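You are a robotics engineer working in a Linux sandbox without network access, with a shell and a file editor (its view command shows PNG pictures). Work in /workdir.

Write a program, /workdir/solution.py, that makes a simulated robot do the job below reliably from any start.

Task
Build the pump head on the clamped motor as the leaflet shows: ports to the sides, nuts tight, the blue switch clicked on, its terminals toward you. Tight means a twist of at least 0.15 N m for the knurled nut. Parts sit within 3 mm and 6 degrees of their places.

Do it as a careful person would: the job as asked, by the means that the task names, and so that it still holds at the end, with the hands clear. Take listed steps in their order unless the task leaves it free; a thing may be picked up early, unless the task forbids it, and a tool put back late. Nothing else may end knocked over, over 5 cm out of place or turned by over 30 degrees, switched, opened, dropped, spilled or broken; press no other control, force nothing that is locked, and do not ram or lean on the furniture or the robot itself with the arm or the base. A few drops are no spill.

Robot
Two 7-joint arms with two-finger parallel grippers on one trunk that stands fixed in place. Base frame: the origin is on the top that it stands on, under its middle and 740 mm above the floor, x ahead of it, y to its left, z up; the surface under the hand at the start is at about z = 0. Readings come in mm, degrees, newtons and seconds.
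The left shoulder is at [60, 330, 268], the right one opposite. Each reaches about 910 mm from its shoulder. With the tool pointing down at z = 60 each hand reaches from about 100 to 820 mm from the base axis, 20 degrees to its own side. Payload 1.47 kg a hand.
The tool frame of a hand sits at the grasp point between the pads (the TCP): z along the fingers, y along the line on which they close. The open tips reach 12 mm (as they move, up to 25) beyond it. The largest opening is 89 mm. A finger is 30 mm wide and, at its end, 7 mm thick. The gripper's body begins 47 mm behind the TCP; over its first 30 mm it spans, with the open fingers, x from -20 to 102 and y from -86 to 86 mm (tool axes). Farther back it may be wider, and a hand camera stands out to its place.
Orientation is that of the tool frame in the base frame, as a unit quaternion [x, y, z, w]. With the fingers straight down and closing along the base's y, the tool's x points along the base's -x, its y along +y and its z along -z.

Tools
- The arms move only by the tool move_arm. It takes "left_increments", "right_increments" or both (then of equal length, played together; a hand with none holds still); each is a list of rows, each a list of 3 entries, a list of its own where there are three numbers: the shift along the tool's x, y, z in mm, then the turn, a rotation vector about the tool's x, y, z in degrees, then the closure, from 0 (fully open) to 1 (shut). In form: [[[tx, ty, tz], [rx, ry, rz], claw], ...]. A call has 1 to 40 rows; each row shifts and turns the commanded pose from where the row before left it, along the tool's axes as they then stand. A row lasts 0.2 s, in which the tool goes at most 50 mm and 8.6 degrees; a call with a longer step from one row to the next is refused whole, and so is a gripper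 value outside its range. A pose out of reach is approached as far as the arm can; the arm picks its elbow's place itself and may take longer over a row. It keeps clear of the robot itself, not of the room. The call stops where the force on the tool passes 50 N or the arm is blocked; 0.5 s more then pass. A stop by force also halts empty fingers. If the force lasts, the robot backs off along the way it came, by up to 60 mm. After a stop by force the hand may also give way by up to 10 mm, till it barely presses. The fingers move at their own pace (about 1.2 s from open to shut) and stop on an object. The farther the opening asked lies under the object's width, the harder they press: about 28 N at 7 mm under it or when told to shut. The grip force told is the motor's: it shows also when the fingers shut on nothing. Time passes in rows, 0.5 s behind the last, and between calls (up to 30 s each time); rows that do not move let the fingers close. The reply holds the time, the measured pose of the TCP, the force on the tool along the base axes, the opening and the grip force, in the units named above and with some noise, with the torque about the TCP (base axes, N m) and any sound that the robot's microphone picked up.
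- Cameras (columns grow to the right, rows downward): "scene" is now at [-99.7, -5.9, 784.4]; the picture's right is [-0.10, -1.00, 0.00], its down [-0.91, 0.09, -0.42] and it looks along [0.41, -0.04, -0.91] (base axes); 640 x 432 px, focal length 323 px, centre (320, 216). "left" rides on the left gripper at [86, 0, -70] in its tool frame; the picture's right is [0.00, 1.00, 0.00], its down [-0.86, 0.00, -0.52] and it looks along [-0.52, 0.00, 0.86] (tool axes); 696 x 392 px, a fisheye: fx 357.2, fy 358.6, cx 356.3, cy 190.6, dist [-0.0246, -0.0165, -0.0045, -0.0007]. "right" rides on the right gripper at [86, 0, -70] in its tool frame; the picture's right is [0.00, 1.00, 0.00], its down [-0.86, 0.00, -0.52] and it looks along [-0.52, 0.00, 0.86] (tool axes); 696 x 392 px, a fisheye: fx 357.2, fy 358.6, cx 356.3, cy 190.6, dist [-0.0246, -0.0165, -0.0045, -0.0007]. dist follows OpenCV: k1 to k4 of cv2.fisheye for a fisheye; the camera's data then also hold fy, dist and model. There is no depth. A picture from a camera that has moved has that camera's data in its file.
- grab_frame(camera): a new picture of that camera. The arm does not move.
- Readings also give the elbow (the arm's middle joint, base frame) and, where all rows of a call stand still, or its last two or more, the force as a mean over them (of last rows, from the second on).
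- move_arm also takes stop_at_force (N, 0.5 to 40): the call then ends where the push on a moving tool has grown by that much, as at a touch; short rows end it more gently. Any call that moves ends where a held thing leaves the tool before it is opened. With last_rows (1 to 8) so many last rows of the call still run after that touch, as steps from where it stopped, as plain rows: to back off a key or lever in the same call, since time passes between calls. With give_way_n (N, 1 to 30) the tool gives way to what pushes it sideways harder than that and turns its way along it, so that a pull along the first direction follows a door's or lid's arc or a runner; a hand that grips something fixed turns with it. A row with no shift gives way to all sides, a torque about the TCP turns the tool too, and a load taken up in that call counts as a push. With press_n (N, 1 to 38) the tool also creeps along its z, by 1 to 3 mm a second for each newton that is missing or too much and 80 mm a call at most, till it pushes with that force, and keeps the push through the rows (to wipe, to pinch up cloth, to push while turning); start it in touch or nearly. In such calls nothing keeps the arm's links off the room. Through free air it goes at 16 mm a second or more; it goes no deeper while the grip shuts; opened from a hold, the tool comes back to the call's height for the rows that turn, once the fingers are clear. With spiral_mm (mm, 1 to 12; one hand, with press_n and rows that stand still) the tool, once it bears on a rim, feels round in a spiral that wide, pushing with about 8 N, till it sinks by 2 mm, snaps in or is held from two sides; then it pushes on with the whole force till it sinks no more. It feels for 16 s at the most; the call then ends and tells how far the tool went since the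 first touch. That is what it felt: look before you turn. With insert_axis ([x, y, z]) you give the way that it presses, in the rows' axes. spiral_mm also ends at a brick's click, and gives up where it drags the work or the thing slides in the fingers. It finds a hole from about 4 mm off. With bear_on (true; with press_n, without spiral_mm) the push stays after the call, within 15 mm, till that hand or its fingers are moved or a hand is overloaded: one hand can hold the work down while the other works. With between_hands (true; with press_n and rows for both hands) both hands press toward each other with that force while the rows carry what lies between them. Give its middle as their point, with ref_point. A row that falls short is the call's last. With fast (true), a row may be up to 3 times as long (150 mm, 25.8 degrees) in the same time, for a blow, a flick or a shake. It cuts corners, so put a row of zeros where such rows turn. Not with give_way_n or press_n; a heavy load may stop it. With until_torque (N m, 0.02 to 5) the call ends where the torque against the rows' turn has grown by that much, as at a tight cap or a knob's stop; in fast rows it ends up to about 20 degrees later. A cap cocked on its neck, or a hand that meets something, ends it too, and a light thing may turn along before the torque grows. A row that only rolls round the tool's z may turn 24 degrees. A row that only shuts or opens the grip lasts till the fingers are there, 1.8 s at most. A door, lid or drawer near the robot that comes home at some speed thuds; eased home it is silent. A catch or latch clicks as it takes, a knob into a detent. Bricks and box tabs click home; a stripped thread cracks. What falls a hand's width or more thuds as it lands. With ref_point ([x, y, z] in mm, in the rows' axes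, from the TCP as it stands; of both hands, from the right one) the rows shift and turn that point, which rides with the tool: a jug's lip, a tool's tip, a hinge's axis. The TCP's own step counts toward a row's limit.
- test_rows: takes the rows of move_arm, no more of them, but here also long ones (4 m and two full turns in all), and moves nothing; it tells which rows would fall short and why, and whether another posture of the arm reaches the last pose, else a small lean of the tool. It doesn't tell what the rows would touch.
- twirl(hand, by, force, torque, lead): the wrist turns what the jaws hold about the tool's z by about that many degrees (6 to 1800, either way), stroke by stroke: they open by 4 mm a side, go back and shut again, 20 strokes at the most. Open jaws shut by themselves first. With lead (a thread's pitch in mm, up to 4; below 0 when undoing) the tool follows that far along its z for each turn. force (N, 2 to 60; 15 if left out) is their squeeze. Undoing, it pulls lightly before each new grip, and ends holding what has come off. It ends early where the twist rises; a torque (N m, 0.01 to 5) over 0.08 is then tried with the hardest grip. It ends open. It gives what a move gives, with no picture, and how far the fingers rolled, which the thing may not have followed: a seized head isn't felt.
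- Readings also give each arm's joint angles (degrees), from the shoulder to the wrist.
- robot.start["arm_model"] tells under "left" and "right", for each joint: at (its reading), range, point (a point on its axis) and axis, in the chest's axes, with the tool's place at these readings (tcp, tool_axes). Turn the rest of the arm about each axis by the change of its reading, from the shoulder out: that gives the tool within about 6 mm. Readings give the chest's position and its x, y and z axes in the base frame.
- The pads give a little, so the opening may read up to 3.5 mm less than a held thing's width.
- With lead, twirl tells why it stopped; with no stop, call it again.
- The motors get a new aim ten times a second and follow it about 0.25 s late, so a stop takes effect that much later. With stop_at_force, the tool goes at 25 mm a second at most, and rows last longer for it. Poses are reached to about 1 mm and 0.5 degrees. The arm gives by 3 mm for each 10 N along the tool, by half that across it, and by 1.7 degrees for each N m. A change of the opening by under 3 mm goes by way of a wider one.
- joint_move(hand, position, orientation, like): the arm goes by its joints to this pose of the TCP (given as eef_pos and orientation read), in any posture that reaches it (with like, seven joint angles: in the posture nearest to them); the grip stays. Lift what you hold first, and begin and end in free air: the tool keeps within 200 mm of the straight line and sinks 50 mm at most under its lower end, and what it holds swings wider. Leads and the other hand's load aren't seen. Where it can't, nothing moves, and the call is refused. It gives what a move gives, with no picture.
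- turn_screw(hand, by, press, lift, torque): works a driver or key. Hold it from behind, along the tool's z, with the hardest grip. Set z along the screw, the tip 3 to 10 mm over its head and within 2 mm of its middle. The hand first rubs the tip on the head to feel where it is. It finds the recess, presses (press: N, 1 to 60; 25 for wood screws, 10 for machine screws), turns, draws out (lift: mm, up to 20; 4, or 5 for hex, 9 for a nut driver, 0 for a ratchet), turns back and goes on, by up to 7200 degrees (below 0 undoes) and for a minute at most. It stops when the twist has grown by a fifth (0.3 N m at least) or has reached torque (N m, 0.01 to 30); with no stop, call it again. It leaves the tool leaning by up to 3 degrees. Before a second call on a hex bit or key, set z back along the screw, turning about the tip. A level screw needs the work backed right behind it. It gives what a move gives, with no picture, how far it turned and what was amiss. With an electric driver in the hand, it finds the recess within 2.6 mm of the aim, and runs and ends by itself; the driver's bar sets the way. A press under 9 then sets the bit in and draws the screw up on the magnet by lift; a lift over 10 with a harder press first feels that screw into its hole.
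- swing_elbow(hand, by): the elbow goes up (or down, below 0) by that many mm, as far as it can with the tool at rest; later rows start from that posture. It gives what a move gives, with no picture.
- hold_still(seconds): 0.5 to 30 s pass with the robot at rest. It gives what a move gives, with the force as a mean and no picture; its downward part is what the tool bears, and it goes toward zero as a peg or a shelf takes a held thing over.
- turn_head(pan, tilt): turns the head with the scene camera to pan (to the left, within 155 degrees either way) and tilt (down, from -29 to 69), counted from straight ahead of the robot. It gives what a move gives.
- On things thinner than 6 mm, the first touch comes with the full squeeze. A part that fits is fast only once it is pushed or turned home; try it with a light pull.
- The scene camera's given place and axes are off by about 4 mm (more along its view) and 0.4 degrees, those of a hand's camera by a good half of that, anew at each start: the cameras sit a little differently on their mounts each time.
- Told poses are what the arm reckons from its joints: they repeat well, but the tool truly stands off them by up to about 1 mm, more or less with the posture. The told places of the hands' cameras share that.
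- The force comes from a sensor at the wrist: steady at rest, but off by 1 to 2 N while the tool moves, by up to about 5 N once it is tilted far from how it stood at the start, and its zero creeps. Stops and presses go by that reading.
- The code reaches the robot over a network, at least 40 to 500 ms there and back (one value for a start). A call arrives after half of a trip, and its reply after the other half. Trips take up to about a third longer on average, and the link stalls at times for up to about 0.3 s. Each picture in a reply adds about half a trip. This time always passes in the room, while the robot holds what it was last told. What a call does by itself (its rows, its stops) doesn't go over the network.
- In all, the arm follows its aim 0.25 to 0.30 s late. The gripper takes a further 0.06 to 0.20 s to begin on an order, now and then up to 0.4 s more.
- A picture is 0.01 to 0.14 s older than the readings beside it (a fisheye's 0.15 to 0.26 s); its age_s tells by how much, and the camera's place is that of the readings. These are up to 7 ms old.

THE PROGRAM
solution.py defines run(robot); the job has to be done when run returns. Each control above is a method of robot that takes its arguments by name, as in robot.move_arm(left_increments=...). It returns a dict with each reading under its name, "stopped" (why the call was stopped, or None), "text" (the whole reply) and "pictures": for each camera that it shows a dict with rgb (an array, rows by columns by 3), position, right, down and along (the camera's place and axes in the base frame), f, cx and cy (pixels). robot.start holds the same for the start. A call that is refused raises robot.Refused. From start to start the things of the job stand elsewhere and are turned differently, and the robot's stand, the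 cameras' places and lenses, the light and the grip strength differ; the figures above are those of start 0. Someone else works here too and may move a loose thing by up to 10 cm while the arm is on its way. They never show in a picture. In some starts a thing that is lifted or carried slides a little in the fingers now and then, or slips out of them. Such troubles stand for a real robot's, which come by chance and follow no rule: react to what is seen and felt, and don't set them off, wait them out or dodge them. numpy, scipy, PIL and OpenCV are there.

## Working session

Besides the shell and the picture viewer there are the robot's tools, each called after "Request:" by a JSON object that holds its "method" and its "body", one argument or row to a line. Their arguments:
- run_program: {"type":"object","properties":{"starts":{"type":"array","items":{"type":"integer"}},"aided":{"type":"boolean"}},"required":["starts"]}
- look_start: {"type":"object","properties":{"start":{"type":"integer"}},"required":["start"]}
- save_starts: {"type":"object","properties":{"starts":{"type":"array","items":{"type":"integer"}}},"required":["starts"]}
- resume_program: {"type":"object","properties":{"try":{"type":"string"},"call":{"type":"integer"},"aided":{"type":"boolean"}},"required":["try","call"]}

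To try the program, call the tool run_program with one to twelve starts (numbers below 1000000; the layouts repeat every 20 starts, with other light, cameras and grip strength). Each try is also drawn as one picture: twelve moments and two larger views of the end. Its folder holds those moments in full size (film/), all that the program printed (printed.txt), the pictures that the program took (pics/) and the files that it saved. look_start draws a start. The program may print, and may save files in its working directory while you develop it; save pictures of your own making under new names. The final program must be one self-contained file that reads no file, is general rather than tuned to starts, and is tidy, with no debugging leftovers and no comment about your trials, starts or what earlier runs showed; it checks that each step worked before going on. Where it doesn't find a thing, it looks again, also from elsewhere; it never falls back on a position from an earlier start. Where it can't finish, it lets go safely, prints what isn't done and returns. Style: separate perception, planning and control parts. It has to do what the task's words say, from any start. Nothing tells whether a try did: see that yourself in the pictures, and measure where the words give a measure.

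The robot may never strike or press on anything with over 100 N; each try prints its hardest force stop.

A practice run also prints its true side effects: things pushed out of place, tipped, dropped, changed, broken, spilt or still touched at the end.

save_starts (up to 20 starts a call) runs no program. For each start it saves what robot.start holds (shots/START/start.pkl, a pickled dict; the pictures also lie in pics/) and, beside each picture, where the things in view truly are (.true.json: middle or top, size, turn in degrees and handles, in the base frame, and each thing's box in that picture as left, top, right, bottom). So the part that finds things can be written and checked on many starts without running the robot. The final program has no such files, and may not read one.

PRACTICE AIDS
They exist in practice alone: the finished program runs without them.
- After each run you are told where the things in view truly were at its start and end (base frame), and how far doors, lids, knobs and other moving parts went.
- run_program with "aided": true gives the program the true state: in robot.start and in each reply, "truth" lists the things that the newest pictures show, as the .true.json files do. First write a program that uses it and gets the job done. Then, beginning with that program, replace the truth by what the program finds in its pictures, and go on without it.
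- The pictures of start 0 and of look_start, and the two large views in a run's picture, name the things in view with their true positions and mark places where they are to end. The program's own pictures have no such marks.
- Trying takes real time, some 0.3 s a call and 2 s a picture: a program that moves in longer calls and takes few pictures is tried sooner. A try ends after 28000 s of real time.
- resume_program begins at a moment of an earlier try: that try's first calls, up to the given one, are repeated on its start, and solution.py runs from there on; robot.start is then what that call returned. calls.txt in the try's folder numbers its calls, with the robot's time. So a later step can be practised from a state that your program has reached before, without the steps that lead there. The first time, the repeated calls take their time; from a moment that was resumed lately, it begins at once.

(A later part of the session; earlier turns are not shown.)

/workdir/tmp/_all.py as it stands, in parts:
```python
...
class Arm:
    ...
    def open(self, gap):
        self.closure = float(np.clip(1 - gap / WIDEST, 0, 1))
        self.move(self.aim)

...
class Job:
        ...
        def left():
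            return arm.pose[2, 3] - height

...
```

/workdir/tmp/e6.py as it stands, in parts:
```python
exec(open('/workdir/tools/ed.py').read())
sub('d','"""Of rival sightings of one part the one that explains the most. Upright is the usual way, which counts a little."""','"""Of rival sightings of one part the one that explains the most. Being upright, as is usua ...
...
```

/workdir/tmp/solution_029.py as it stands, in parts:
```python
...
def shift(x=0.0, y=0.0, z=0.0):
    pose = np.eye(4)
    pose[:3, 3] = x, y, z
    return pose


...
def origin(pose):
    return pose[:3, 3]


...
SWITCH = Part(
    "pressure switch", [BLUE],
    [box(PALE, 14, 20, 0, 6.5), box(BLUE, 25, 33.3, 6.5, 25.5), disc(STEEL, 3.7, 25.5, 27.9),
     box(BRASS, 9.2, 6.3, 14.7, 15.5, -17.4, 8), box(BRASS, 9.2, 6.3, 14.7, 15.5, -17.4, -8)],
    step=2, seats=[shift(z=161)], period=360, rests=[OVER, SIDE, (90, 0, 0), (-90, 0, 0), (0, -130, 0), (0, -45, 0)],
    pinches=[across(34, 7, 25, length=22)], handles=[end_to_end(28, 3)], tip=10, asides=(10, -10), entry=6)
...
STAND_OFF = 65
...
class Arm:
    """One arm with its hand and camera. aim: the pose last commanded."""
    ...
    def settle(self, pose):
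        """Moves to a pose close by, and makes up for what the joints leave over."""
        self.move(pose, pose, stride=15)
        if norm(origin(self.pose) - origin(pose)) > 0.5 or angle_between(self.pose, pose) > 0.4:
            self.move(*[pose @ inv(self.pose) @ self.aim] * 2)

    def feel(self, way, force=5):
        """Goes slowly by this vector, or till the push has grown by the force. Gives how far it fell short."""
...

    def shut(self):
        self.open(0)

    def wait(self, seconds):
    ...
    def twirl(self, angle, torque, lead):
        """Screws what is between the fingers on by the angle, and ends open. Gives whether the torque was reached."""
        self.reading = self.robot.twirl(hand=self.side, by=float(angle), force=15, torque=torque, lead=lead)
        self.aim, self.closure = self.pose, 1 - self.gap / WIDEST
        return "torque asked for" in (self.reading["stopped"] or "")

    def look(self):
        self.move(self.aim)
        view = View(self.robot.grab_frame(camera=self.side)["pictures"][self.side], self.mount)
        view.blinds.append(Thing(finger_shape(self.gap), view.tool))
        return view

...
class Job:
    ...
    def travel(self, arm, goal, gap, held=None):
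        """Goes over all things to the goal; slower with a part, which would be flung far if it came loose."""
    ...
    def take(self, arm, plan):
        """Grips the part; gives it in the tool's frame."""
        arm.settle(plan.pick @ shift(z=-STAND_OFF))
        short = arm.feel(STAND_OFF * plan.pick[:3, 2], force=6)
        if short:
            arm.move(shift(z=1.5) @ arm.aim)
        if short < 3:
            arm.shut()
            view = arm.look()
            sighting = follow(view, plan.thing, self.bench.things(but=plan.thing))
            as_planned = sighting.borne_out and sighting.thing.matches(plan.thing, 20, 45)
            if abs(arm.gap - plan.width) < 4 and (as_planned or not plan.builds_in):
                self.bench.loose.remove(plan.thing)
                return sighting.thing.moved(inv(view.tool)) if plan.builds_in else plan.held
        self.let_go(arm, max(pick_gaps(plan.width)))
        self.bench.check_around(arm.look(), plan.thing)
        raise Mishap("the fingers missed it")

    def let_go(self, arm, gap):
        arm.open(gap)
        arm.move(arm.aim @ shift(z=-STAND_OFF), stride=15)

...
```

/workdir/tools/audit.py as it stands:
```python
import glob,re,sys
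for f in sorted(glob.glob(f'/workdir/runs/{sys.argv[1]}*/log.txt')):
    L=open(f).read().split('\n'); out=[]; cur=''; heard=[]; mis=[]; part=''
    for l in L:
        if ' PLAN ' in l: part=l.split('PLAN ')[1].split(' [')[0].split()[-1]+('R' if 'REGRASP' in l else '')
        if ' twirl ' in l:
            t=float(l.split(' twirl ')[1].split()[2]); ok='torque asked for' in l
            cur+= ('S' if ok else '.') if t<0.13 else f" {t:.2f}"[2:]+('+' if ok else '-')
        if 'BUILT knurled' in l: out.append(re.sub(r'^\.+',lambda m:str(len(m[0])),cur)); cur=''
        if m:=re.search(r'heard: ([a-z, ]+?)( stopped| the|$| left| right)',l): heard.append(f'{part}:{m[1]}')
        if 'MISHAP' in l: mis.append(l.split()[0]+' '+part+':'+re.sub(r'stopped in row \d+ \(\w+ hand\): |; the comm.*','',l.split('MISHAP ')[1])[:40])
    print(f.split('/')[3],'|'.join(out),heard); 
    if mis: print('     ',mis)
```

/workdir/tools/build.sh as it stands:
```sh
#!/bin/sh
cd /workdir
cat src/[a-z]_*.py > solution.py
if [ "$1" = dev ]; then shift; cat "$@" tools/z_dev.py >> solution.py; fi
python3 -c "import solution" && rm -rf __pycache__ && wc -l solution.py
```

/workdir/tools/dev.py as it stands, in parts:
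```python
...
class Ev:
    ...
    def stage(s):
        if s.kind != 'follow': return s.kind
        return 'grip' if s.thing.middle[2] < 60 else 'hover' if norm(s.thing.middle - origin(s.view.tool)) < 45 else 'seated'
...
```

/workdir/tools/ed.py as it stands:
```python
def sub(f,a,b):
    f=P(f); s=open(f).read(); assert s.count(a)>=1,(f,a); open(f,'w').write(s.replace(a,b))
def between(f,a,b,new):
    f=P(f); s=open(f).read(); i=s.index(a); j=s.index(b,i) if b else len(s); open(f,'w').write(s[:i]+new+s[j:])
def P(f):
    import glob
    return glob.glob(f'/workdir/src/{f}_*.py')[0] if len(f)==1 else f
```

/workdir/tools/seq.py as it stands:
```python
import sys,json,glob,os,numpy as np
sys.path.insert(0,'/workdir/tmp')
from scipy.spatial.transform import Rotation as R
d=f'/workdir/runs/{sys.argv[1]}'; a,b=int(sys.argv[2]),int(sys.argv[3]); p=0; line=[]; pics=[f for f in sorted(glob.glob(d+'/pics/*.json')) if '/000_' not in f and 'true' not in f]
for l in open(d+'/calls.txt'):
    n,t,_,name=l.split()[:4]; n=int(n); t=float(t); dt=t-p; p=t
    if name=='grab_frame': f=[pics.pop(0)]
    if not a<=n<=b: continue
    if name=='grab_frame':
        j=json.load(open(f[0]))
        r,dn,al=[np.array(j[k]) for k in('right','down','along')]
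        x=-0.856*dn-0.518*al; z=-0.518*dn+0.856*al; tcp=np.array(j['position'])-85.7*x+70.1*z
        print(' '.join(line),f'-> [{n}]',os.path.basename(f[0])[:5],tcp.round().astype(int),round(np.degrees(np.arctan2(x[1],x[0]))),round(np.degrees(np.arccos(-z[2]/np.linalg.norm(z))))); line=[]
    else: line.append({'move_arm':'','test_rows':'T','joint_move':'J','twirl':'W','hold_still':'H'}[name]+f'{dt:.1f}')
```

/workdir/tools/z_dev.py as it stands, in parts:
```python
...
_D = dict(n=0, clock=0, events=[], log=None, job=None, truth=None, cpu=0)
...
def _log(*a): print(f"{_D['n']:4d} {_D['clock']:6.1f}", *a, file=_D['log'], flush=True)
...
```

```bash
cd /workdir; sed -n 210,219p runs/029_start307/calls.txt; sed -n 236,243p runs/029_start308/calls.txt; cat > solution.py <<'E'
def run(robot):
    def show(r): print([l for l in r["text"].split("\n") if not l.startswith(("right_", "chest", "head", "left_joint", "left_elbow"))])
    show(robot.start)
    robot.grab_frame(camera="left")
    show(robot.move_arm(left_increments=[[[0,0,0],[0,0,0],1.0]]))
    robot.grab_frame(camera="left")
    show(robot.hold_still(seconds=2))
    robot.grab_frame(camera="left")
E
```

```text
210 347.4 s move_arm
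211 347.6 s grab_frame
212 349.4 s move_arm
213 350.5 s move_arm
214 355.5 s move_arm
215 357.5 s move_arm
216 360.1 s hold_still
217 363.9 s move_arm
218 364.8 s move_arm
219 365.6 s joint_move
236 456.3 s move_arm
237 456.7 s grab_frame
238 459.0 s move_arm
239 460.3 s move_arm
240 465.8 s move_arm
241 468.6 s move_arm
242 471.5 s hold_still
243 478.6 s move_arm
```

Request:
{"method": "resume_program", "body": {
  "try": "029_start307",
  "call": 214,
  "aided": true
}}

```text
start 307: the program ran to its end; ended at 361 s after 5 calls; force stops 0; side effects: none; picture: runs/031_start307/film.png
truly, at the start (base frame, mm): cam bearing middle [407.0, 68.0, 6.0], turned -111.0 degrees; drive housing middle [170.0, 174.0, 12.0], turned 40.0 degrees; pump diaphragm middle [152.0, 61.0, 6.0], turned 158.0 degrees; valve plate middle [349.0, 187.0, 6.0], turned -63.0 degrees; check valve middle [256.0, -153.0, 9.0], turned -28.0 degrees; check valve middle [337.0, -243.0, 9.0], turned 0.0 degrees; check valve middle [376.0, -386.0, 9.0], turned 165.0 degrees; head cover middle [261.0, -246.0, 12.0], turned -113.0 degrees; knurled nut middle [374.0, -149.0, 11.0], turned 9.0 degrees; knurled nut middle [430.0, -389.0, 11.0], turned 28.0 degrees; knurled nut middle [160.0, -151.0, 11.0], turned -45.0 degrees; pressure switch middle [210.0, -522.0, 13.0], turned 88.0 degrees; leaflet middle [592.0, 71.0, 133.0], turned -104.0 degrees
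truly, at the end (base frame, mm): drive housing middle [296.0, -44.0, 116.0], turned 30.0 degrees; pump diaphragm middle [296.0, -56.0, 125.0], turned 150.0 degrees; valve plate middle [364.0, 89.0, 6.0], turned -57.0 degrees; check valve middle [256.0, -153.0, 9.0], turned -28.0 degrees; check valve middle [337.0, -243.0, 9.0], turned 0.0 degrees; check valve middle [376.0, -386.0, 9.0], turned 165.0 degrees; head cover middle [261.0, -246.0, 12.0], turned -113.0 degrees; knurled nut middle [374.0, -149.0, 11.0], turned 9.0 degrees; knurled nut middle [430.0, -389.0, 11.0], turned 28.0 degrees; knurled nut middle [160.0, -151.0, 11.0], turned -45.0 degrees; pressure switch middle [210.0, -522.0, 13.0], turned 88.0 degrees; leaflet middle [592.0, 71.0, 133.0], turned -104.0 degrees; diaphragms carton middle [690.0, 430.0, 40.0], turned -87.0 degrees
['clock: 355.5', 'left_eef_pos: [336.0, 187.7, 21.0]', 'left_orientation: [0.88, 0.475, 0.001, 0.001]', 'left_contact_force: [-0.1, 0.2, -0.3]', 'left_ft_torque: [-0.03, -0.01, -0.01]', 'left_finger_gap: 83.6', 'left_grasp_force: 0.1', "left joints allow a turn about the tool's z of: [250.0, -90.0]"]
['clock: 358.3', 'left_eef_pos: [337.0, 187.2, 24.3]', 'left_orientation: [0.88, 0.475, 0.0, 0.001]', 'left_contact_force: [-2.1, -0.1, 11.1]', 'left_mean force: [-1.47, -0.07, 7.93]', 'left_ft_torque: [-0.03, 0.04, -0.02]', 'left_finger_gap: 0.0', 'left_grasp_force: 22.6', "left joints allow a turn about the tool's z of: [250.0, -90.0]"]
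['clock: 361.0', 'left_eef_pos: [337.0, 187.2, 24.3]', 'left_orientation: [0.88, 0.475, 0.0, 0.001]', 'left_contact_force: [-1.9, -0.3, 11.0]', 'left_mean force: [-1.94, -0.17, 11.18]', 'left_ft_torque: [-0.02, 0.07, 0.0]', 'left_finger_gap: 0.0', 'left_grasp_force: 22.2']
```

```bash
cd /workdir; ls runs/031_start307/pics/*.png; python3 - <<'E'
from PIL import Image
import glob
f=['runs/029_start307/pics/244_left.png']+[p for p in sorted(glob.glob('runs/031_start307/pics/*left.png'))][-3:-1]+['runs/029_start307/pics/262_left.png','runs/029_start308/pics/275_left.png','runs/029_start308/pics/296_left.png']
W=Image.new('RGB',(696*2,392*3))
for i,p in enumerate(f): W.paste(Image.open(p),(696*(i%2),392*(i//2)))
W.save('tmp/m.png'); print(f)
E
```

```text
Applied: reach_cost off_column, all headings for upright round parts, choose barred, cam ecc 2.0 + bore averaging, calibrate_by, nut ladder, fast unwind, PATIENCE, memory (350MB peak). Next: batch 022 aided. tools/memlog.sh -> tmp/mem.log
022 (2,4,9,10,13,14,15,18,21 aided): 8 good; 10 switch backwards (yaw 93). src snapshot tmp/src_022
runs/031_start307/pics/250_left.png
runs/031_start307/pics/252_left.png
runs/031_start307/pics/254_left.png
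['runs/029_start307/pics/244_left.png', 'runs/031_start307/pics/250_left.png', 'runs/031_start307/pics/252_left.png', 'runs/029_start307/pics/262_left.png', 'runs/029_start308/pics/275_left.png', 'runs/029_start308/pics/296_left.png']
```

View /workdir/tmp/m.png

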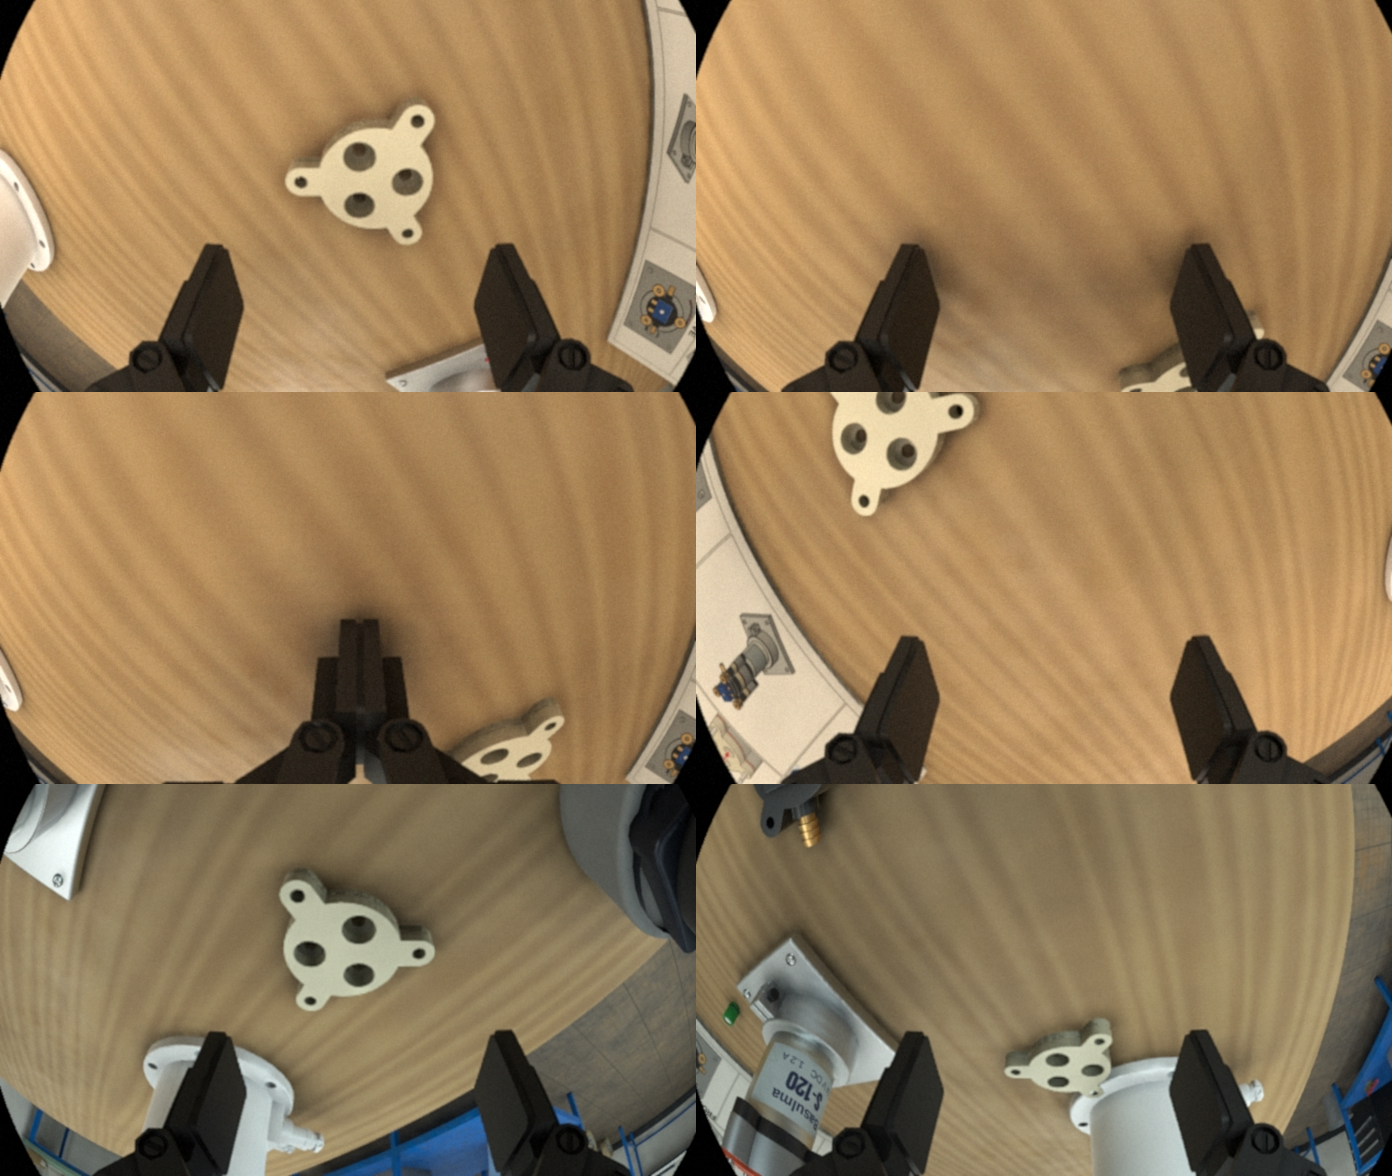

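```bash
cd /workdir
python3 - <<'E'
exec(open('/workdir/tools/ed.py').read())
import glob
print(glob.glob('src/*'))
sub('g','''    def shut(self):
        self.open(0)
''','''    def grip(self, width):
        """Closes on a thing of this width. Empty fingers aren't shut, as their tips would reach down to the table."""
        self.open(width - 8)
        if self.gap > width - 5:
            self.closure = 1.0
''')
sub('h','arm.shut()','arm.grip(plan.width)')
E
grep -n "shut()" src/*.py; cat > tmp/x_recheck.py <<'E'


_T = []
_tight, _inst = Job.tighten, Job.install
def _tighten(self, arm, tool, width):
    _tight(self, arm, tool, width); _T.append((arm.side, arm.aim.copy()))
def _install(self, part, seat):
    if part is SWITCH:
        for side, pose in _T:
            def yaw():
                arm.look(); t = min((t for t in _D['truth'] if t['name'] == 'knurled nut'), key=lambda t: norm(t['centre'][:2] - origin(pose)[:2])); return t['yaw']
            arm = self.arm(side); self.travel(arm, pose @ shift(z=-STAND_OFF), 28); before = yaw()
            arm.settle(pose @ shift(z=-STAND_OFF)); short = arm.feel([0, 0, -STAND_OFF]); r = arm.twirl(90, 0.15, 0.8); self.let_go(arm, arm.gap)
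            _log('RECHECK', short, r, before, yaw())
    return _inst(self, part, seat)
Job.tighten, Job.install = _tighten, _install
E
tools/build.sh dev tmp/x_recheck.py
```

```text
['src/b_shapes.py', 'src/d_finding.py', 'src/a_geometry.py', 'src/c_perception.py', 'src/f_planning.py', 'src/g_control.py', 'src/e_bench.py', 'src/h_job.py']
1902 solution.py
```

Request:
{"method": "run_program", "body": {
  "starts": [310,311,312,313,316,317,318,319],
  "aided": true
}}

```text
start 310: the program ran to its end; ended at 1410 s after 578 calls; force stops 0; side effects: none; picture: runs/032_start310/film.png
truly, at the start (base frame, mm): cam bearing middle [482.0, 100.0, 6.0], turned -153.0 degrees; drive housing middle [307.0, 24.0, 12.0], turned -38.0 degrees; pump diaphragm middle [226.0, 152.0, 6.0], turned -100.0 degrees; valve plate middle [325.0, 279.0, 6.0], turned -108.0 degrees; check valve middle [380.0, -96.0, 9.0], turned -118.0 degrees; check valve middle [389.0, -162.0, 9.0], turned 170.0 degrees; check valve middle [422.0, -139.0, 9.0], turned 166.0 degrees; head cover middle [185.0, -110.0, 12.0], turned 110.0 degrees; knurled nut middle [263.0, -561.0, 11.0], turned -154.0 degrees; knurled nut middle [400.0, -261.0, 11.0], turned 136.0 degrees; knurled nut middle [419.0, -571.0, 11.0], turned -43.0 degrees; pressure switch middle [151.0, -585.0, 13.0], turned 150.0 degrees; leaflet middle [564.0, -249.0, 133.0], turned -88.0 degrees
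truly, at the end (base frame, mm): drive housing middle [308.0, -149.0, 116.0], turned -90.0 degrees; pump diaphragm middle [308.0, -150.0, 125.0], turned -90.0 degrees; valve plate middle [296.0, -156.0, 137.0], turned 150.0 degrees; check valve middle [307.0, -136.0, 144.0], turned 167.0 degrees; head cover middle [307.0, -150.0, 155.0], turned -90.0 degrees; knurled nut middle [282.0, -120.0, 171.0], turned -92.0 degrees; knurled nut middle [335.0, -150.0, 171.0], turned 148.0 degrees; knurled nut middle [282.0, -180.0, 171.0], turned -16.0 degrees; pressure switch middle [295.0, -150.0, 174.0], turned -89.0 degrees; leaflet middle [564.0, -249.0, 133.0], turned -88.0 degrees
The pump head is built.

start 311: the program ran to its end; ended at 1584 s after 607 calls; force stops 0; side effects: none; picture: runs/032_start311/film.png
truly, at the start (base frame, mm): cam bearing middle [222.0, -88.0, 6.0], turned 108.0 degrees; drive housing middle [442.0, -57.0, 12.0], turned -83.0 degrees; pump diaphragm middle [205.0, 335.0, 6.0], turned 158.0 degrees; valve plate middle [116.0, 218.0, 6.0], turned 103.0 degrees; check valve middle [456.0, -280.0, 9.0], turned 12.0 degrees; check valve middle [365.0, -207.0, 9.0], turned 70.0 degrees; check valve middle [392.0, -277.0, 9.0], turned -31.0 degrees; head cover middle [334.0, 176.0, 12.0], turned 165.0 degrees; knurled nut middle [313.0, -76.0, 11.0], turned -79.0 degrees; knurled nut middle [363.0, -131.0, 11.0], turned 6.0 degrees; knurled nut middle [425.0, -341.0, 11.0], turned 160.0 degrees; pressure switch middle [198.0, 120.0, 13.0], turned -86.0 degrees; leaflet middle [600.0, 38.0, 133.0], turned -91.0 degrees
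truly, at the end (base frame, mm): drive housing middle [308.0, 51.0, 116.0], turned -90.0 degrees; pump diaphragm middle [296.0, 43.0, 125.0], turned 150.0 degrees; valve plate middle [296.0, 56.0, 137.0], turned 30.0 degrees; head cover middle [308.0, 50.0, 155.0], turned -90.0 degrees; knurled nut middle [335.0, 50.0, 171.0], turned -92.0 degrees; knurled nut middle [282.0, 80.0, 171.0], turned -53.0 degrees; knurled nut middle [282.0, 20.0, 171.0], turned -165.0 degrees; pressure switch middle [296.0, 50.0, 174.0], turned -90.0 degrees
The pump head is built.

start 312: the program ran to its end; ended at 1427 s after 612 calls; force stops 0; side effects: none; picture: runs/032_start312/film.png
truly, at the start (base frame, mm): cam bearing middle [219.0, 27.0, 6.0], turned 26.0 degrees; drive housing middle [270.0, 200.0, 12.0], turned 154.0 degrees; pump diaphragm middle [94.0, 178.0, 6.0], turned -12.0 degrees; valve plate middle [420.0, 251.0, 6.0], turned -87.0 degrees; check valve middle [203.0, -324.0, 9.0], turned -73.0 degrees; check valve middle [434.0, -164.0, 9.0], turned -114.0 degrees; check valve middle [483.0, -57.0, 9.0], turned -93.0 degrees; head cover middle [348.0, -70.0, 12.0], turned 86.0 degrees; knurled nut middle [294.0, -166.0, 11.0], turned -46.0 degrees; knurled nut middle [341.0, -174.0, 11.0], turned 64.0 degrees; knurled nut middle [316.0, -273.0, 11.0], turned 73.0 degrees; pressure switch middle [172.0, -54.0, 13.0], turned 19.0 degrees; leaflet middle [612.0, 63.0, 133.0], turned -90.0 degrees
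truly, at the end (base frame, mm): drive housing middle [297.0, 44.0, 116.0], turned 150.0 degrees; pump diaphragm middle [296.0, 44.0, 125.0], turned 150.0 degrees; valve plate middle [307.0, 50.0, 137.0], turned -90.0 degrees; check valve middle [307.0, 37.0, 144.0], turned -85.0 degrees; check valve middle [284.0, 50.0, 144.0], turned -59.0 degrees; head cover middle [308.0, 51.0, 155.0], turned -90.0 degrees; knurled nut middle [335.0, 50.0, 171.0], turned -35.0 degrees; knurled nut middle [282.0, 80.0, 171.0], turned 64.0 degrees; knurled nut middle [282.0, 20.0, 171.0], turned 89.0 degrees; pressure switch middle [296.0, 51.0, 174.0], turned -90.0 degrees
The pump head is built.

start 313: the program ran to its end; ended at 1428 s after 638 calls; force stops 0; side effects: none; picture: runs/032_start313/film.png
truly, at the start (base frame, mm): cam bearing middle [310.0, 144.0, 6.0], turned 81.0 degrees; drive housing middle [108.0, 187.0, 12.0], turned -166.0 degrees; pump diaphragm middle [230.0, 184.0, 6.0], turned -107.0 degrees; valve plate middle [477.0, 199.0, 6.0], turned 5.0 degrees; check valve middle [298.0, -406.0, 9.0], turned 115.0 degrees; check valve middle [411.0, -118.0, 9.0], turned 123.0 degrees; check valve middle [241.0, -314.0, 9.0], turned 38.0 degrees; head cover middle [180.0, -76.0, 12.0], turned -51.0 degrees; knurled nut middle [336.0, -408.0, 11.0], turned 9.0 degrees; knurled nut middle [414.0, 1.0, 11.0], turned 136.0 degrees; knurled nut middle [158.0, -359.0, 11.0], turned 31.0 degrees; pressure switch middle [343.0, -153.0, 13.0], turned 56.0 degrees; leaflet middle [599.0, -87.0, 133.0], turned -87.0 degrees
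truly, at the end (base frame, mm): drive housing middle [308.0, 1.0, 116.0], turned -90.0 degrees; pump diaphragm middle [307.0, 1.0, 125.0], turned -90.0 degrees; valve plate middle [296.0, 7.0, 137.0], turned 30.0 degrees; head cover middle [308.0, 0.0, 155.0], turned -90.0 degrees; knurled nut middle [282.0, 30.0, 171.0], turned 30.0 degrees; knurled nut middle [335.0, 0.0, 171.0], turned 140.0 degrees; knurled nut middle [283.0, -30.0, 171.0], turned 136.0 degrees; pressure switch middle [296.0, 0.0, 174.0], turned -90.0 degrees
The pump head is built.

start 316: the program ran to its end; ended at 1494 s after 619 calls; force stops 0; side effects: none; picture: runs/032_start316/film.png
truly, at the start (base frame, mm): cam bearing middle [258.0, 189.0, 6.0], turned -161.0 degrees; drive housing middle [396.0, 50.0, 12.0], turned -48.0 degrees; pump diaphragm middle [130.0, 86.0, 6.0], turned 24.0 degrees; valve plate middle [207.0, 324.0, 6.0], turned 117.0 degrees; check valve middle [202.0, -68.0, 9.0], turned 126.0 degrees; check valve middle [259.0, -198.0, 9.0], turned -83.0 degrees; check valve middle [92.0, -184.0, 9.0], turned -30.0 degrees; head cover middle [548.0, -293.0, 12.0], turned -48.0 degrees; knurled nut middle [346.0, -219.0, 11.0], turned -139.0 degrees; knurled nut middle [143.0, -5.0, 11.0], turned -165.0 degrees; knurled nut middle [273.0, -118.0, 11.0], turned 148.0 degrees; pressure switch middle [351.0, -107.0, 13.0], turned -162.0 degrees; leaflet middle [579.0, 28.0, 133.0], turned -95.0 degrees
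truly, at the end (base frame, mm): drive housing middle [308.0, 50.0, 116.0], turned -90.0 degrees; pump diaphragm middle [296.0, 56.0, 125.0], turned 30.0 degrees; valve plate middle [296.0, 56.0, 137.0], turned 30.0 degrees; head cover middle [308.0, 50.0, 155.0], turned -90.0 degrees; knurled nut middle [282.0, 20.0, 171.0], turned -123.0 degrees; knurled nut middle [335.0, 50.0, 171.0], turned -172.0 degrees; knurled nut middle [282.0, 80.0, 171.0], turned 135.0 degrees; pressure switch middle [296.0, 50.0, 174.0], turned -90.0 degrees
The pump head is built.

start 317: the program ran to its end; ended at 1588 s after 599 calls; force stops 0; side effects: none; picture: runs/032_start317/film.png
truly, at the start (base frame, mm): cam bearing middle [290.0, -159.0, 6.0], turned 124.0 degrees; drive housing middle [269.0, 260.0, 12.0], turned -46.0 degrees; pump diaphragm middle [184.0, -38.0, 6.0], turned 117.0 degrees; valve plate middle [443.0, 332.0, 6.0], turned 118.0 degrees; check valve middle [395.0, -146.0, 9.0], turned 145.0 degrees; check valve middle [466.0, -78.0, 9.0], turned -20.0 degrees; check valve middle [322.0, -375.0, 9.0], turned -93.0 degrees; head cover middle [194.0, -413.0, 12.0], turned -2.0 degrees; knurled nut middle [443.0, -227.0, 11.0], turned -109.0 degrees; knurled nut middle [232.0, -234.0, 11.0], turned 17.0 degrees; knurled nut middle [369.0, -264.0, 11.0], turned -99.0 degrees; pressure switch middle [429.0, -23.0, 13.0], turned -23.0 degrees; leaflet middle [611.0, -3.0, 133.0], turned -91.0 degrees
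truly, at the end (base frame, mm): drive housing middle [308.0, 0.0, 116.0], turned -90.0 degrees; pump diaphragm middle [296.0, -7.0, 125.0], turned 150.0 degrees; valve plate middle [297.0, 7.0, 137.0], turned 30.0 degrees; head cover middle [308.0, 0.0, 155.0], turned -91.0 degrees; knurled nut middle [282.0, 30.0, 171.0], turned -91.0 degrees; knurled nut middle [335.0, 0.0, 171.0], turned 44.0 degrees; knurled nut middle [283.0, -30.0, 171.0], turned -80.0 degrees; pressure switch middle [295.0, 0.0, 174.0], turned -90.0 degrees
The pump head is built.

start 318: the program ran to its end; ended at 1367 s after 590 calls; force stops 0; side effects: none; picture: runs/032_start318/film.png
truly, at the start (base frame, mm): cam bearing middle [424.0, 155.0, 6.0], turned -34.0 degrees; drive housing middle [338.0, 217.0, 12.0], turned -9.0 degrees; pump diaphragm middle [397.0, 311.0, 6.0], turned -176.0 degrees; valve plate middle [219.0, 196.0, 6.0], turned 95.0 degrees; check valve middle [183.0, 112.0, 9.0], turned -7.0 degrees; check valve middle [359.0, -351.0, 9.0], turned -142.0 degrees; check valve middle [382.0, 1.0, 9.0], turned 8.0 degrees; head cover middle [197.0, -430.0, 12.0], turned -90.0 degrees; knurled nut middle [492.0, -195.0, 11.0], turned -94.0 degrees; knurled nut middle [99.0, -225.0, 11.0], turned 7.0 degrees; knurled nut middle [278.0, -81.0, 11.0], turned -177.0 degrees; pressure switch middle [269.0, -213.0, 13.0], turned 56.0 degrees; leaflet middle [605.0, 59.0, 133.0], turned -99.0 degrees
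truly, at the end (base frame, mm): drive housing middle [308.0, 50.0, 116.0], turned -90.0 degrees; pump diaphragm middle [296.0, 43.0, 125.0], turned 150.0 degrees; valve plate middle [296.0, 56.0, 137.0], turned 30.0 degrees; check valve middle [307.0, 37.0, 144.0], turned 10.0 degrees; check valve middle [285.0, 50.0, 144.0], turned 8.0 degrees; head cover middle [307.0, 50.0, 155.0], turned -90.0 degrees; knurled nut middle [282.0, 80.0, 171.0], turned -77.0 degrees; knurled nut middle [282.0, 20.0, 171.0], turned -104.0 degrees; knurled nut middle [335.0, 50.0, 171.0], turned 174.0 degrees; pressure switch middle [295.0, 50.0, 174.0], turned -90.0 degrees
The pump head is built.

start 319: the program ran to its end; ended at 1553 s after 619 calls; force stops 0; side effects: none; picture: runs/032_start319/film.png
truly, at the start (base frame, mm): cam bearing middle [187.0, 128.0, 6.0], turned -45.0 degrees; drive housing middle [382.0, 99.0, 12.0], turned 146.0 degrees; pump diaphragm middle [110.0, 197.0, 6.0], turned -87.0 degrees; valve plate middle [349.0, 321.0, 6.0], turned -65.0 degrees; check valve middle [264.0, 1.0, 9.0], turned -36.0 degrees; check valve middle [446.0, -23.0, 9.0], turned -23.0 degrees; check valve middle [365.0, -311.0, 9.0], turned 39.0 degrees; head cover middle [328.0, -109.0, 12.0], turned -143.0 degrees; knurled nut middle [235.0, -248.0, 11.0], turned -23.0 degrees; knurled nut middle [472.0, -169.0, 11.0], turned -123.0 degrees; knurled nut middle [376.0, 4.0, 11.0], turned -3.0 degrees; pressure switch middle [358.0, -236.0, 13.0], turned 134.0 degrees; leaflet middle [600.0, 101.0, 133.0], turned -82.0 degrees
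truly, at the end (base frame, mm): drive housing middle [297.0, 93.0, 116.0], turned 150.0 degrees; pump diaphragm middle [308.0, 100.0, 125.0], turned -90.0 degrees; valve plate middle [308.0, 100.0, 137.0], turned -90.0 degrees; head cover middle [307.0, 101.0, 155.0], turned -90.0 degrees; knurled nut middle [282.0, 70.0, 171.0], turned -71.0 degrees; knurled nut middle [282.0, 130.0, 171.0], turned -102.0 degrees; knurled nut middle [335.0, 100.0, 171.0], turned -15.0 degrees; pressure switch middle [295.0, 101.0, 174.0], turned -89.0 degrees
The pump head is built.
```

```bash
cd /workdir; python3 tools/audit.py 032; for f in runs/032*/log.txt; do echo $f $(grep RECHECK $f | awk '{print $5,$6">"$7" |"}'); done; grep -h -E "on_seat (cam|check)" runs/032*/log.txt | grep -v None | sed -E 's/  +/ /g' | cut -c1-150 | sed -E 's/d \[.*\| TRUE/TRUE/' | head -50
```

```text
032_start310 9S.20+.22+|9S.20+.22+|9S.20+.22+ ['switch:snap']
      ['180 diaphragm:the fingers missed it']
032_start311 9S.20+.22+|10S.20+.22-|9S.20+.22+ ['switch:snap']
032_start312 9S.20+.22+|9S.20+.22+|9S.20+.22+ ['switch:snap']
032_start313 9S.20+.22+|9S.20+.22+|9S.20+.22+ ['switch:snap']
      ['368 cover:the fingers missed it']
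032_start316 10S.20+.22+|9S.20+.22+|9S.20+.22+ ['switch:snap']
      ['212 plateR:the held thing left the tool']
032_start317 9S.20+.22+|9S.20+.22+|9S.20+.22+ ['switch:snap']
      ['325 coverR:the held thing left the tool']
032_start318 9S.20+.22+|9S.20+.22+|9S.20+.22+ ['switch:snap']
032_start319 9S.20-.22-.19+|9S.20+.22-|9S.20+.22- ['switch:snap']
runs/032_start310/log.txt True 140.0>148.0 | True -92.0>-92.0 | True -15.0>-16.0 |
runs/032_start311/log.txt True -88.0>-92.0 | True -51.0>-53.0 | True -165.0>-165.0 |
runs/032_start312/log.txt True -36.0>-35.0 | True 65.0>64.0 | True 89.0>89.0 |
runs/032_start313/log.txt True 140.0>140.0 | True 31.0>30.0 | True 136.0>136.0 |
runs/032_start316/log.txt True -171.0>-172.0 | True 138.0>135.0 | True -123.0>-123.0 |
runs/032_start317/log.txt True 52.0>44.0 | True -91.0>-91.0 | True -80.0>-80.0 |
runs/032_start318/log.txt True 174.0>174.0 | True -77.0>-77.0 | True -105.0>-104.0 |
runs/032_start319/log.txt True -13.0>-15.0 | True -101.0>-102.0 | True -70.0>-71.0 |
 135 232.6 on_seat cam bearing TRUE [ 1.2 -0.3 0. ] yaw 0.0 tilt 0 z 106.0
 277 480.8 on_seat check valve TRUE [ 1.2 -1.2 0. ] yaw -84.0 tilt 0 z 135.0
 303 521.2 on_seat check valve TRUE [0.6 0.7 0. ] yaw -29.0 tilt 0 z 135.0
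 329 562.2 on_seat check valve TRUE [0.7 0.7 0. ] yaw -103.0 tilt 0 z 135.0
 143 266.2 on_seat cam bearing TRUE [-1.7 -0.1 0. ] yaw 3.0 tilt 0 z 106.0
 297 560.0 on_seat check valve TRUE [-1.7 0.9 0. ] yaw -171.0 tilt 0 z 135.0
 323 605.1 on_seat check valve TRUE [-1.2 0.9 0. ] yaw 105.0 tilt 0 z 135.0
 350 661.3 on_seat check valve TRUE [-1.3 -1.1 0. ] yaw 160.0 tilt 0 z 135.0
 162 267.9 on_seat cam bearing TRUE [-0.6 -0.4 0. ] yaw 1.0 tilt 0 z 106.0
 292 481.5 on_seat check valve TRUE [-0.6 -0.2 0. ] yaw 30.0 tilt 0 z 135.0
 319 523.7 on_seat check valve TRUE [-0.2 -0.4 0. ] yaw 5.0 tilt 0 z 135.0
 365 604.6 on_seat check valve TRUE [-1. -0.4 0. ] yaw 2.0 tilt 0 z 135.0
 149 221.8 on_seat cam bearing TRUE [-0.1 -1.2 0. ] yaw 1.0 tilt 0 z 106.0
 281 438.1 on_seat check valve TRUE [-0.1 -2.2 0. ] yaw -113.0 tilt 0 z 135.0
 307 478.6 on_seat check valve TRUE [-0.7 -0.3 0. ] yaw -49.0 tilt 0 z 135.0
 352 546.7 on_seat check valve TRUE [ 0.4 -0.3 0. ] yaw -150.0 tilt 0 z 135.0
 143 228.8 on_seat cam bearing TRUE [ 0.7 -0.8 0. ] yaw 2.0 tilt 0 z 106.0
 275 451.3 on_seat check valve TRUE [ 0.7 -1.8 0. ] yaw -129.0 tilt 0 z 135.0
 304 501.9 on_seat check valve TRUE [ 0.2 -1.9 0. ] yaw 23.0 tilt 0 z 135.0
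 350 581.5 on_seat check valve TRUE [ 0.3 -0.9 0. ] yaw -31.0 tilt 0 z 135.0
 146 261.5 on_seat cam bearing TRUE [-1. -0.3 0. ] yaw -1.0 tilt 0 z 106.0
 258 480.6 on_seat check valve TRUE [-1.1 -0.3 0. ] yaw -97.0 tilt 0 z 135.0
 284 526.1 on_seat check valve TRUE [-0.5 -0.3 0. ] yaw 85.0 tilt 0 z 135.0
 310 574.4 on_seat check valve TRUE [-0.6 -0.2 0. ] yaw 55.0 tilt 0 z 135.0
 143 218.8 on_seat cam bearing TRUE [-0.3 -0.9 0. ] yaw 2.0 tilt 0 z 106.0
 247 370.9 on_seat check valve TRUE [-1.3 -0.9 0. ] yaw 99.0 tilt 0 z 135.0
 273 408.1 on_seat check valve TRUE [-0.8 -1. 0. ] yaw 100.0 tilt 0 z 135.0
 303 458.1 on_seat check valve TRUE [-0.7 -1. 0. ] yaw 6.0 tilt 0 z 135.0
 143 251.2 on_seat cam bearing TRUE [-0.8 0.9 0. ] yaw 0.0 tilt 0 z 106.0
 271 490.0 on_seat check valve TRUE [-0.8 0.9 0. ] yaw 67.0 tilt 0 z 135.0
 297 530.1 on_seat check valve TRUE [-1.3 1.9 0. ] yaw 69.0 tilt 0 z 135.0
 325 579.7 on_seat check valve TRUE [0.7 0.9 0. ] yaw -172.0 tilt 0 z 135.0
```

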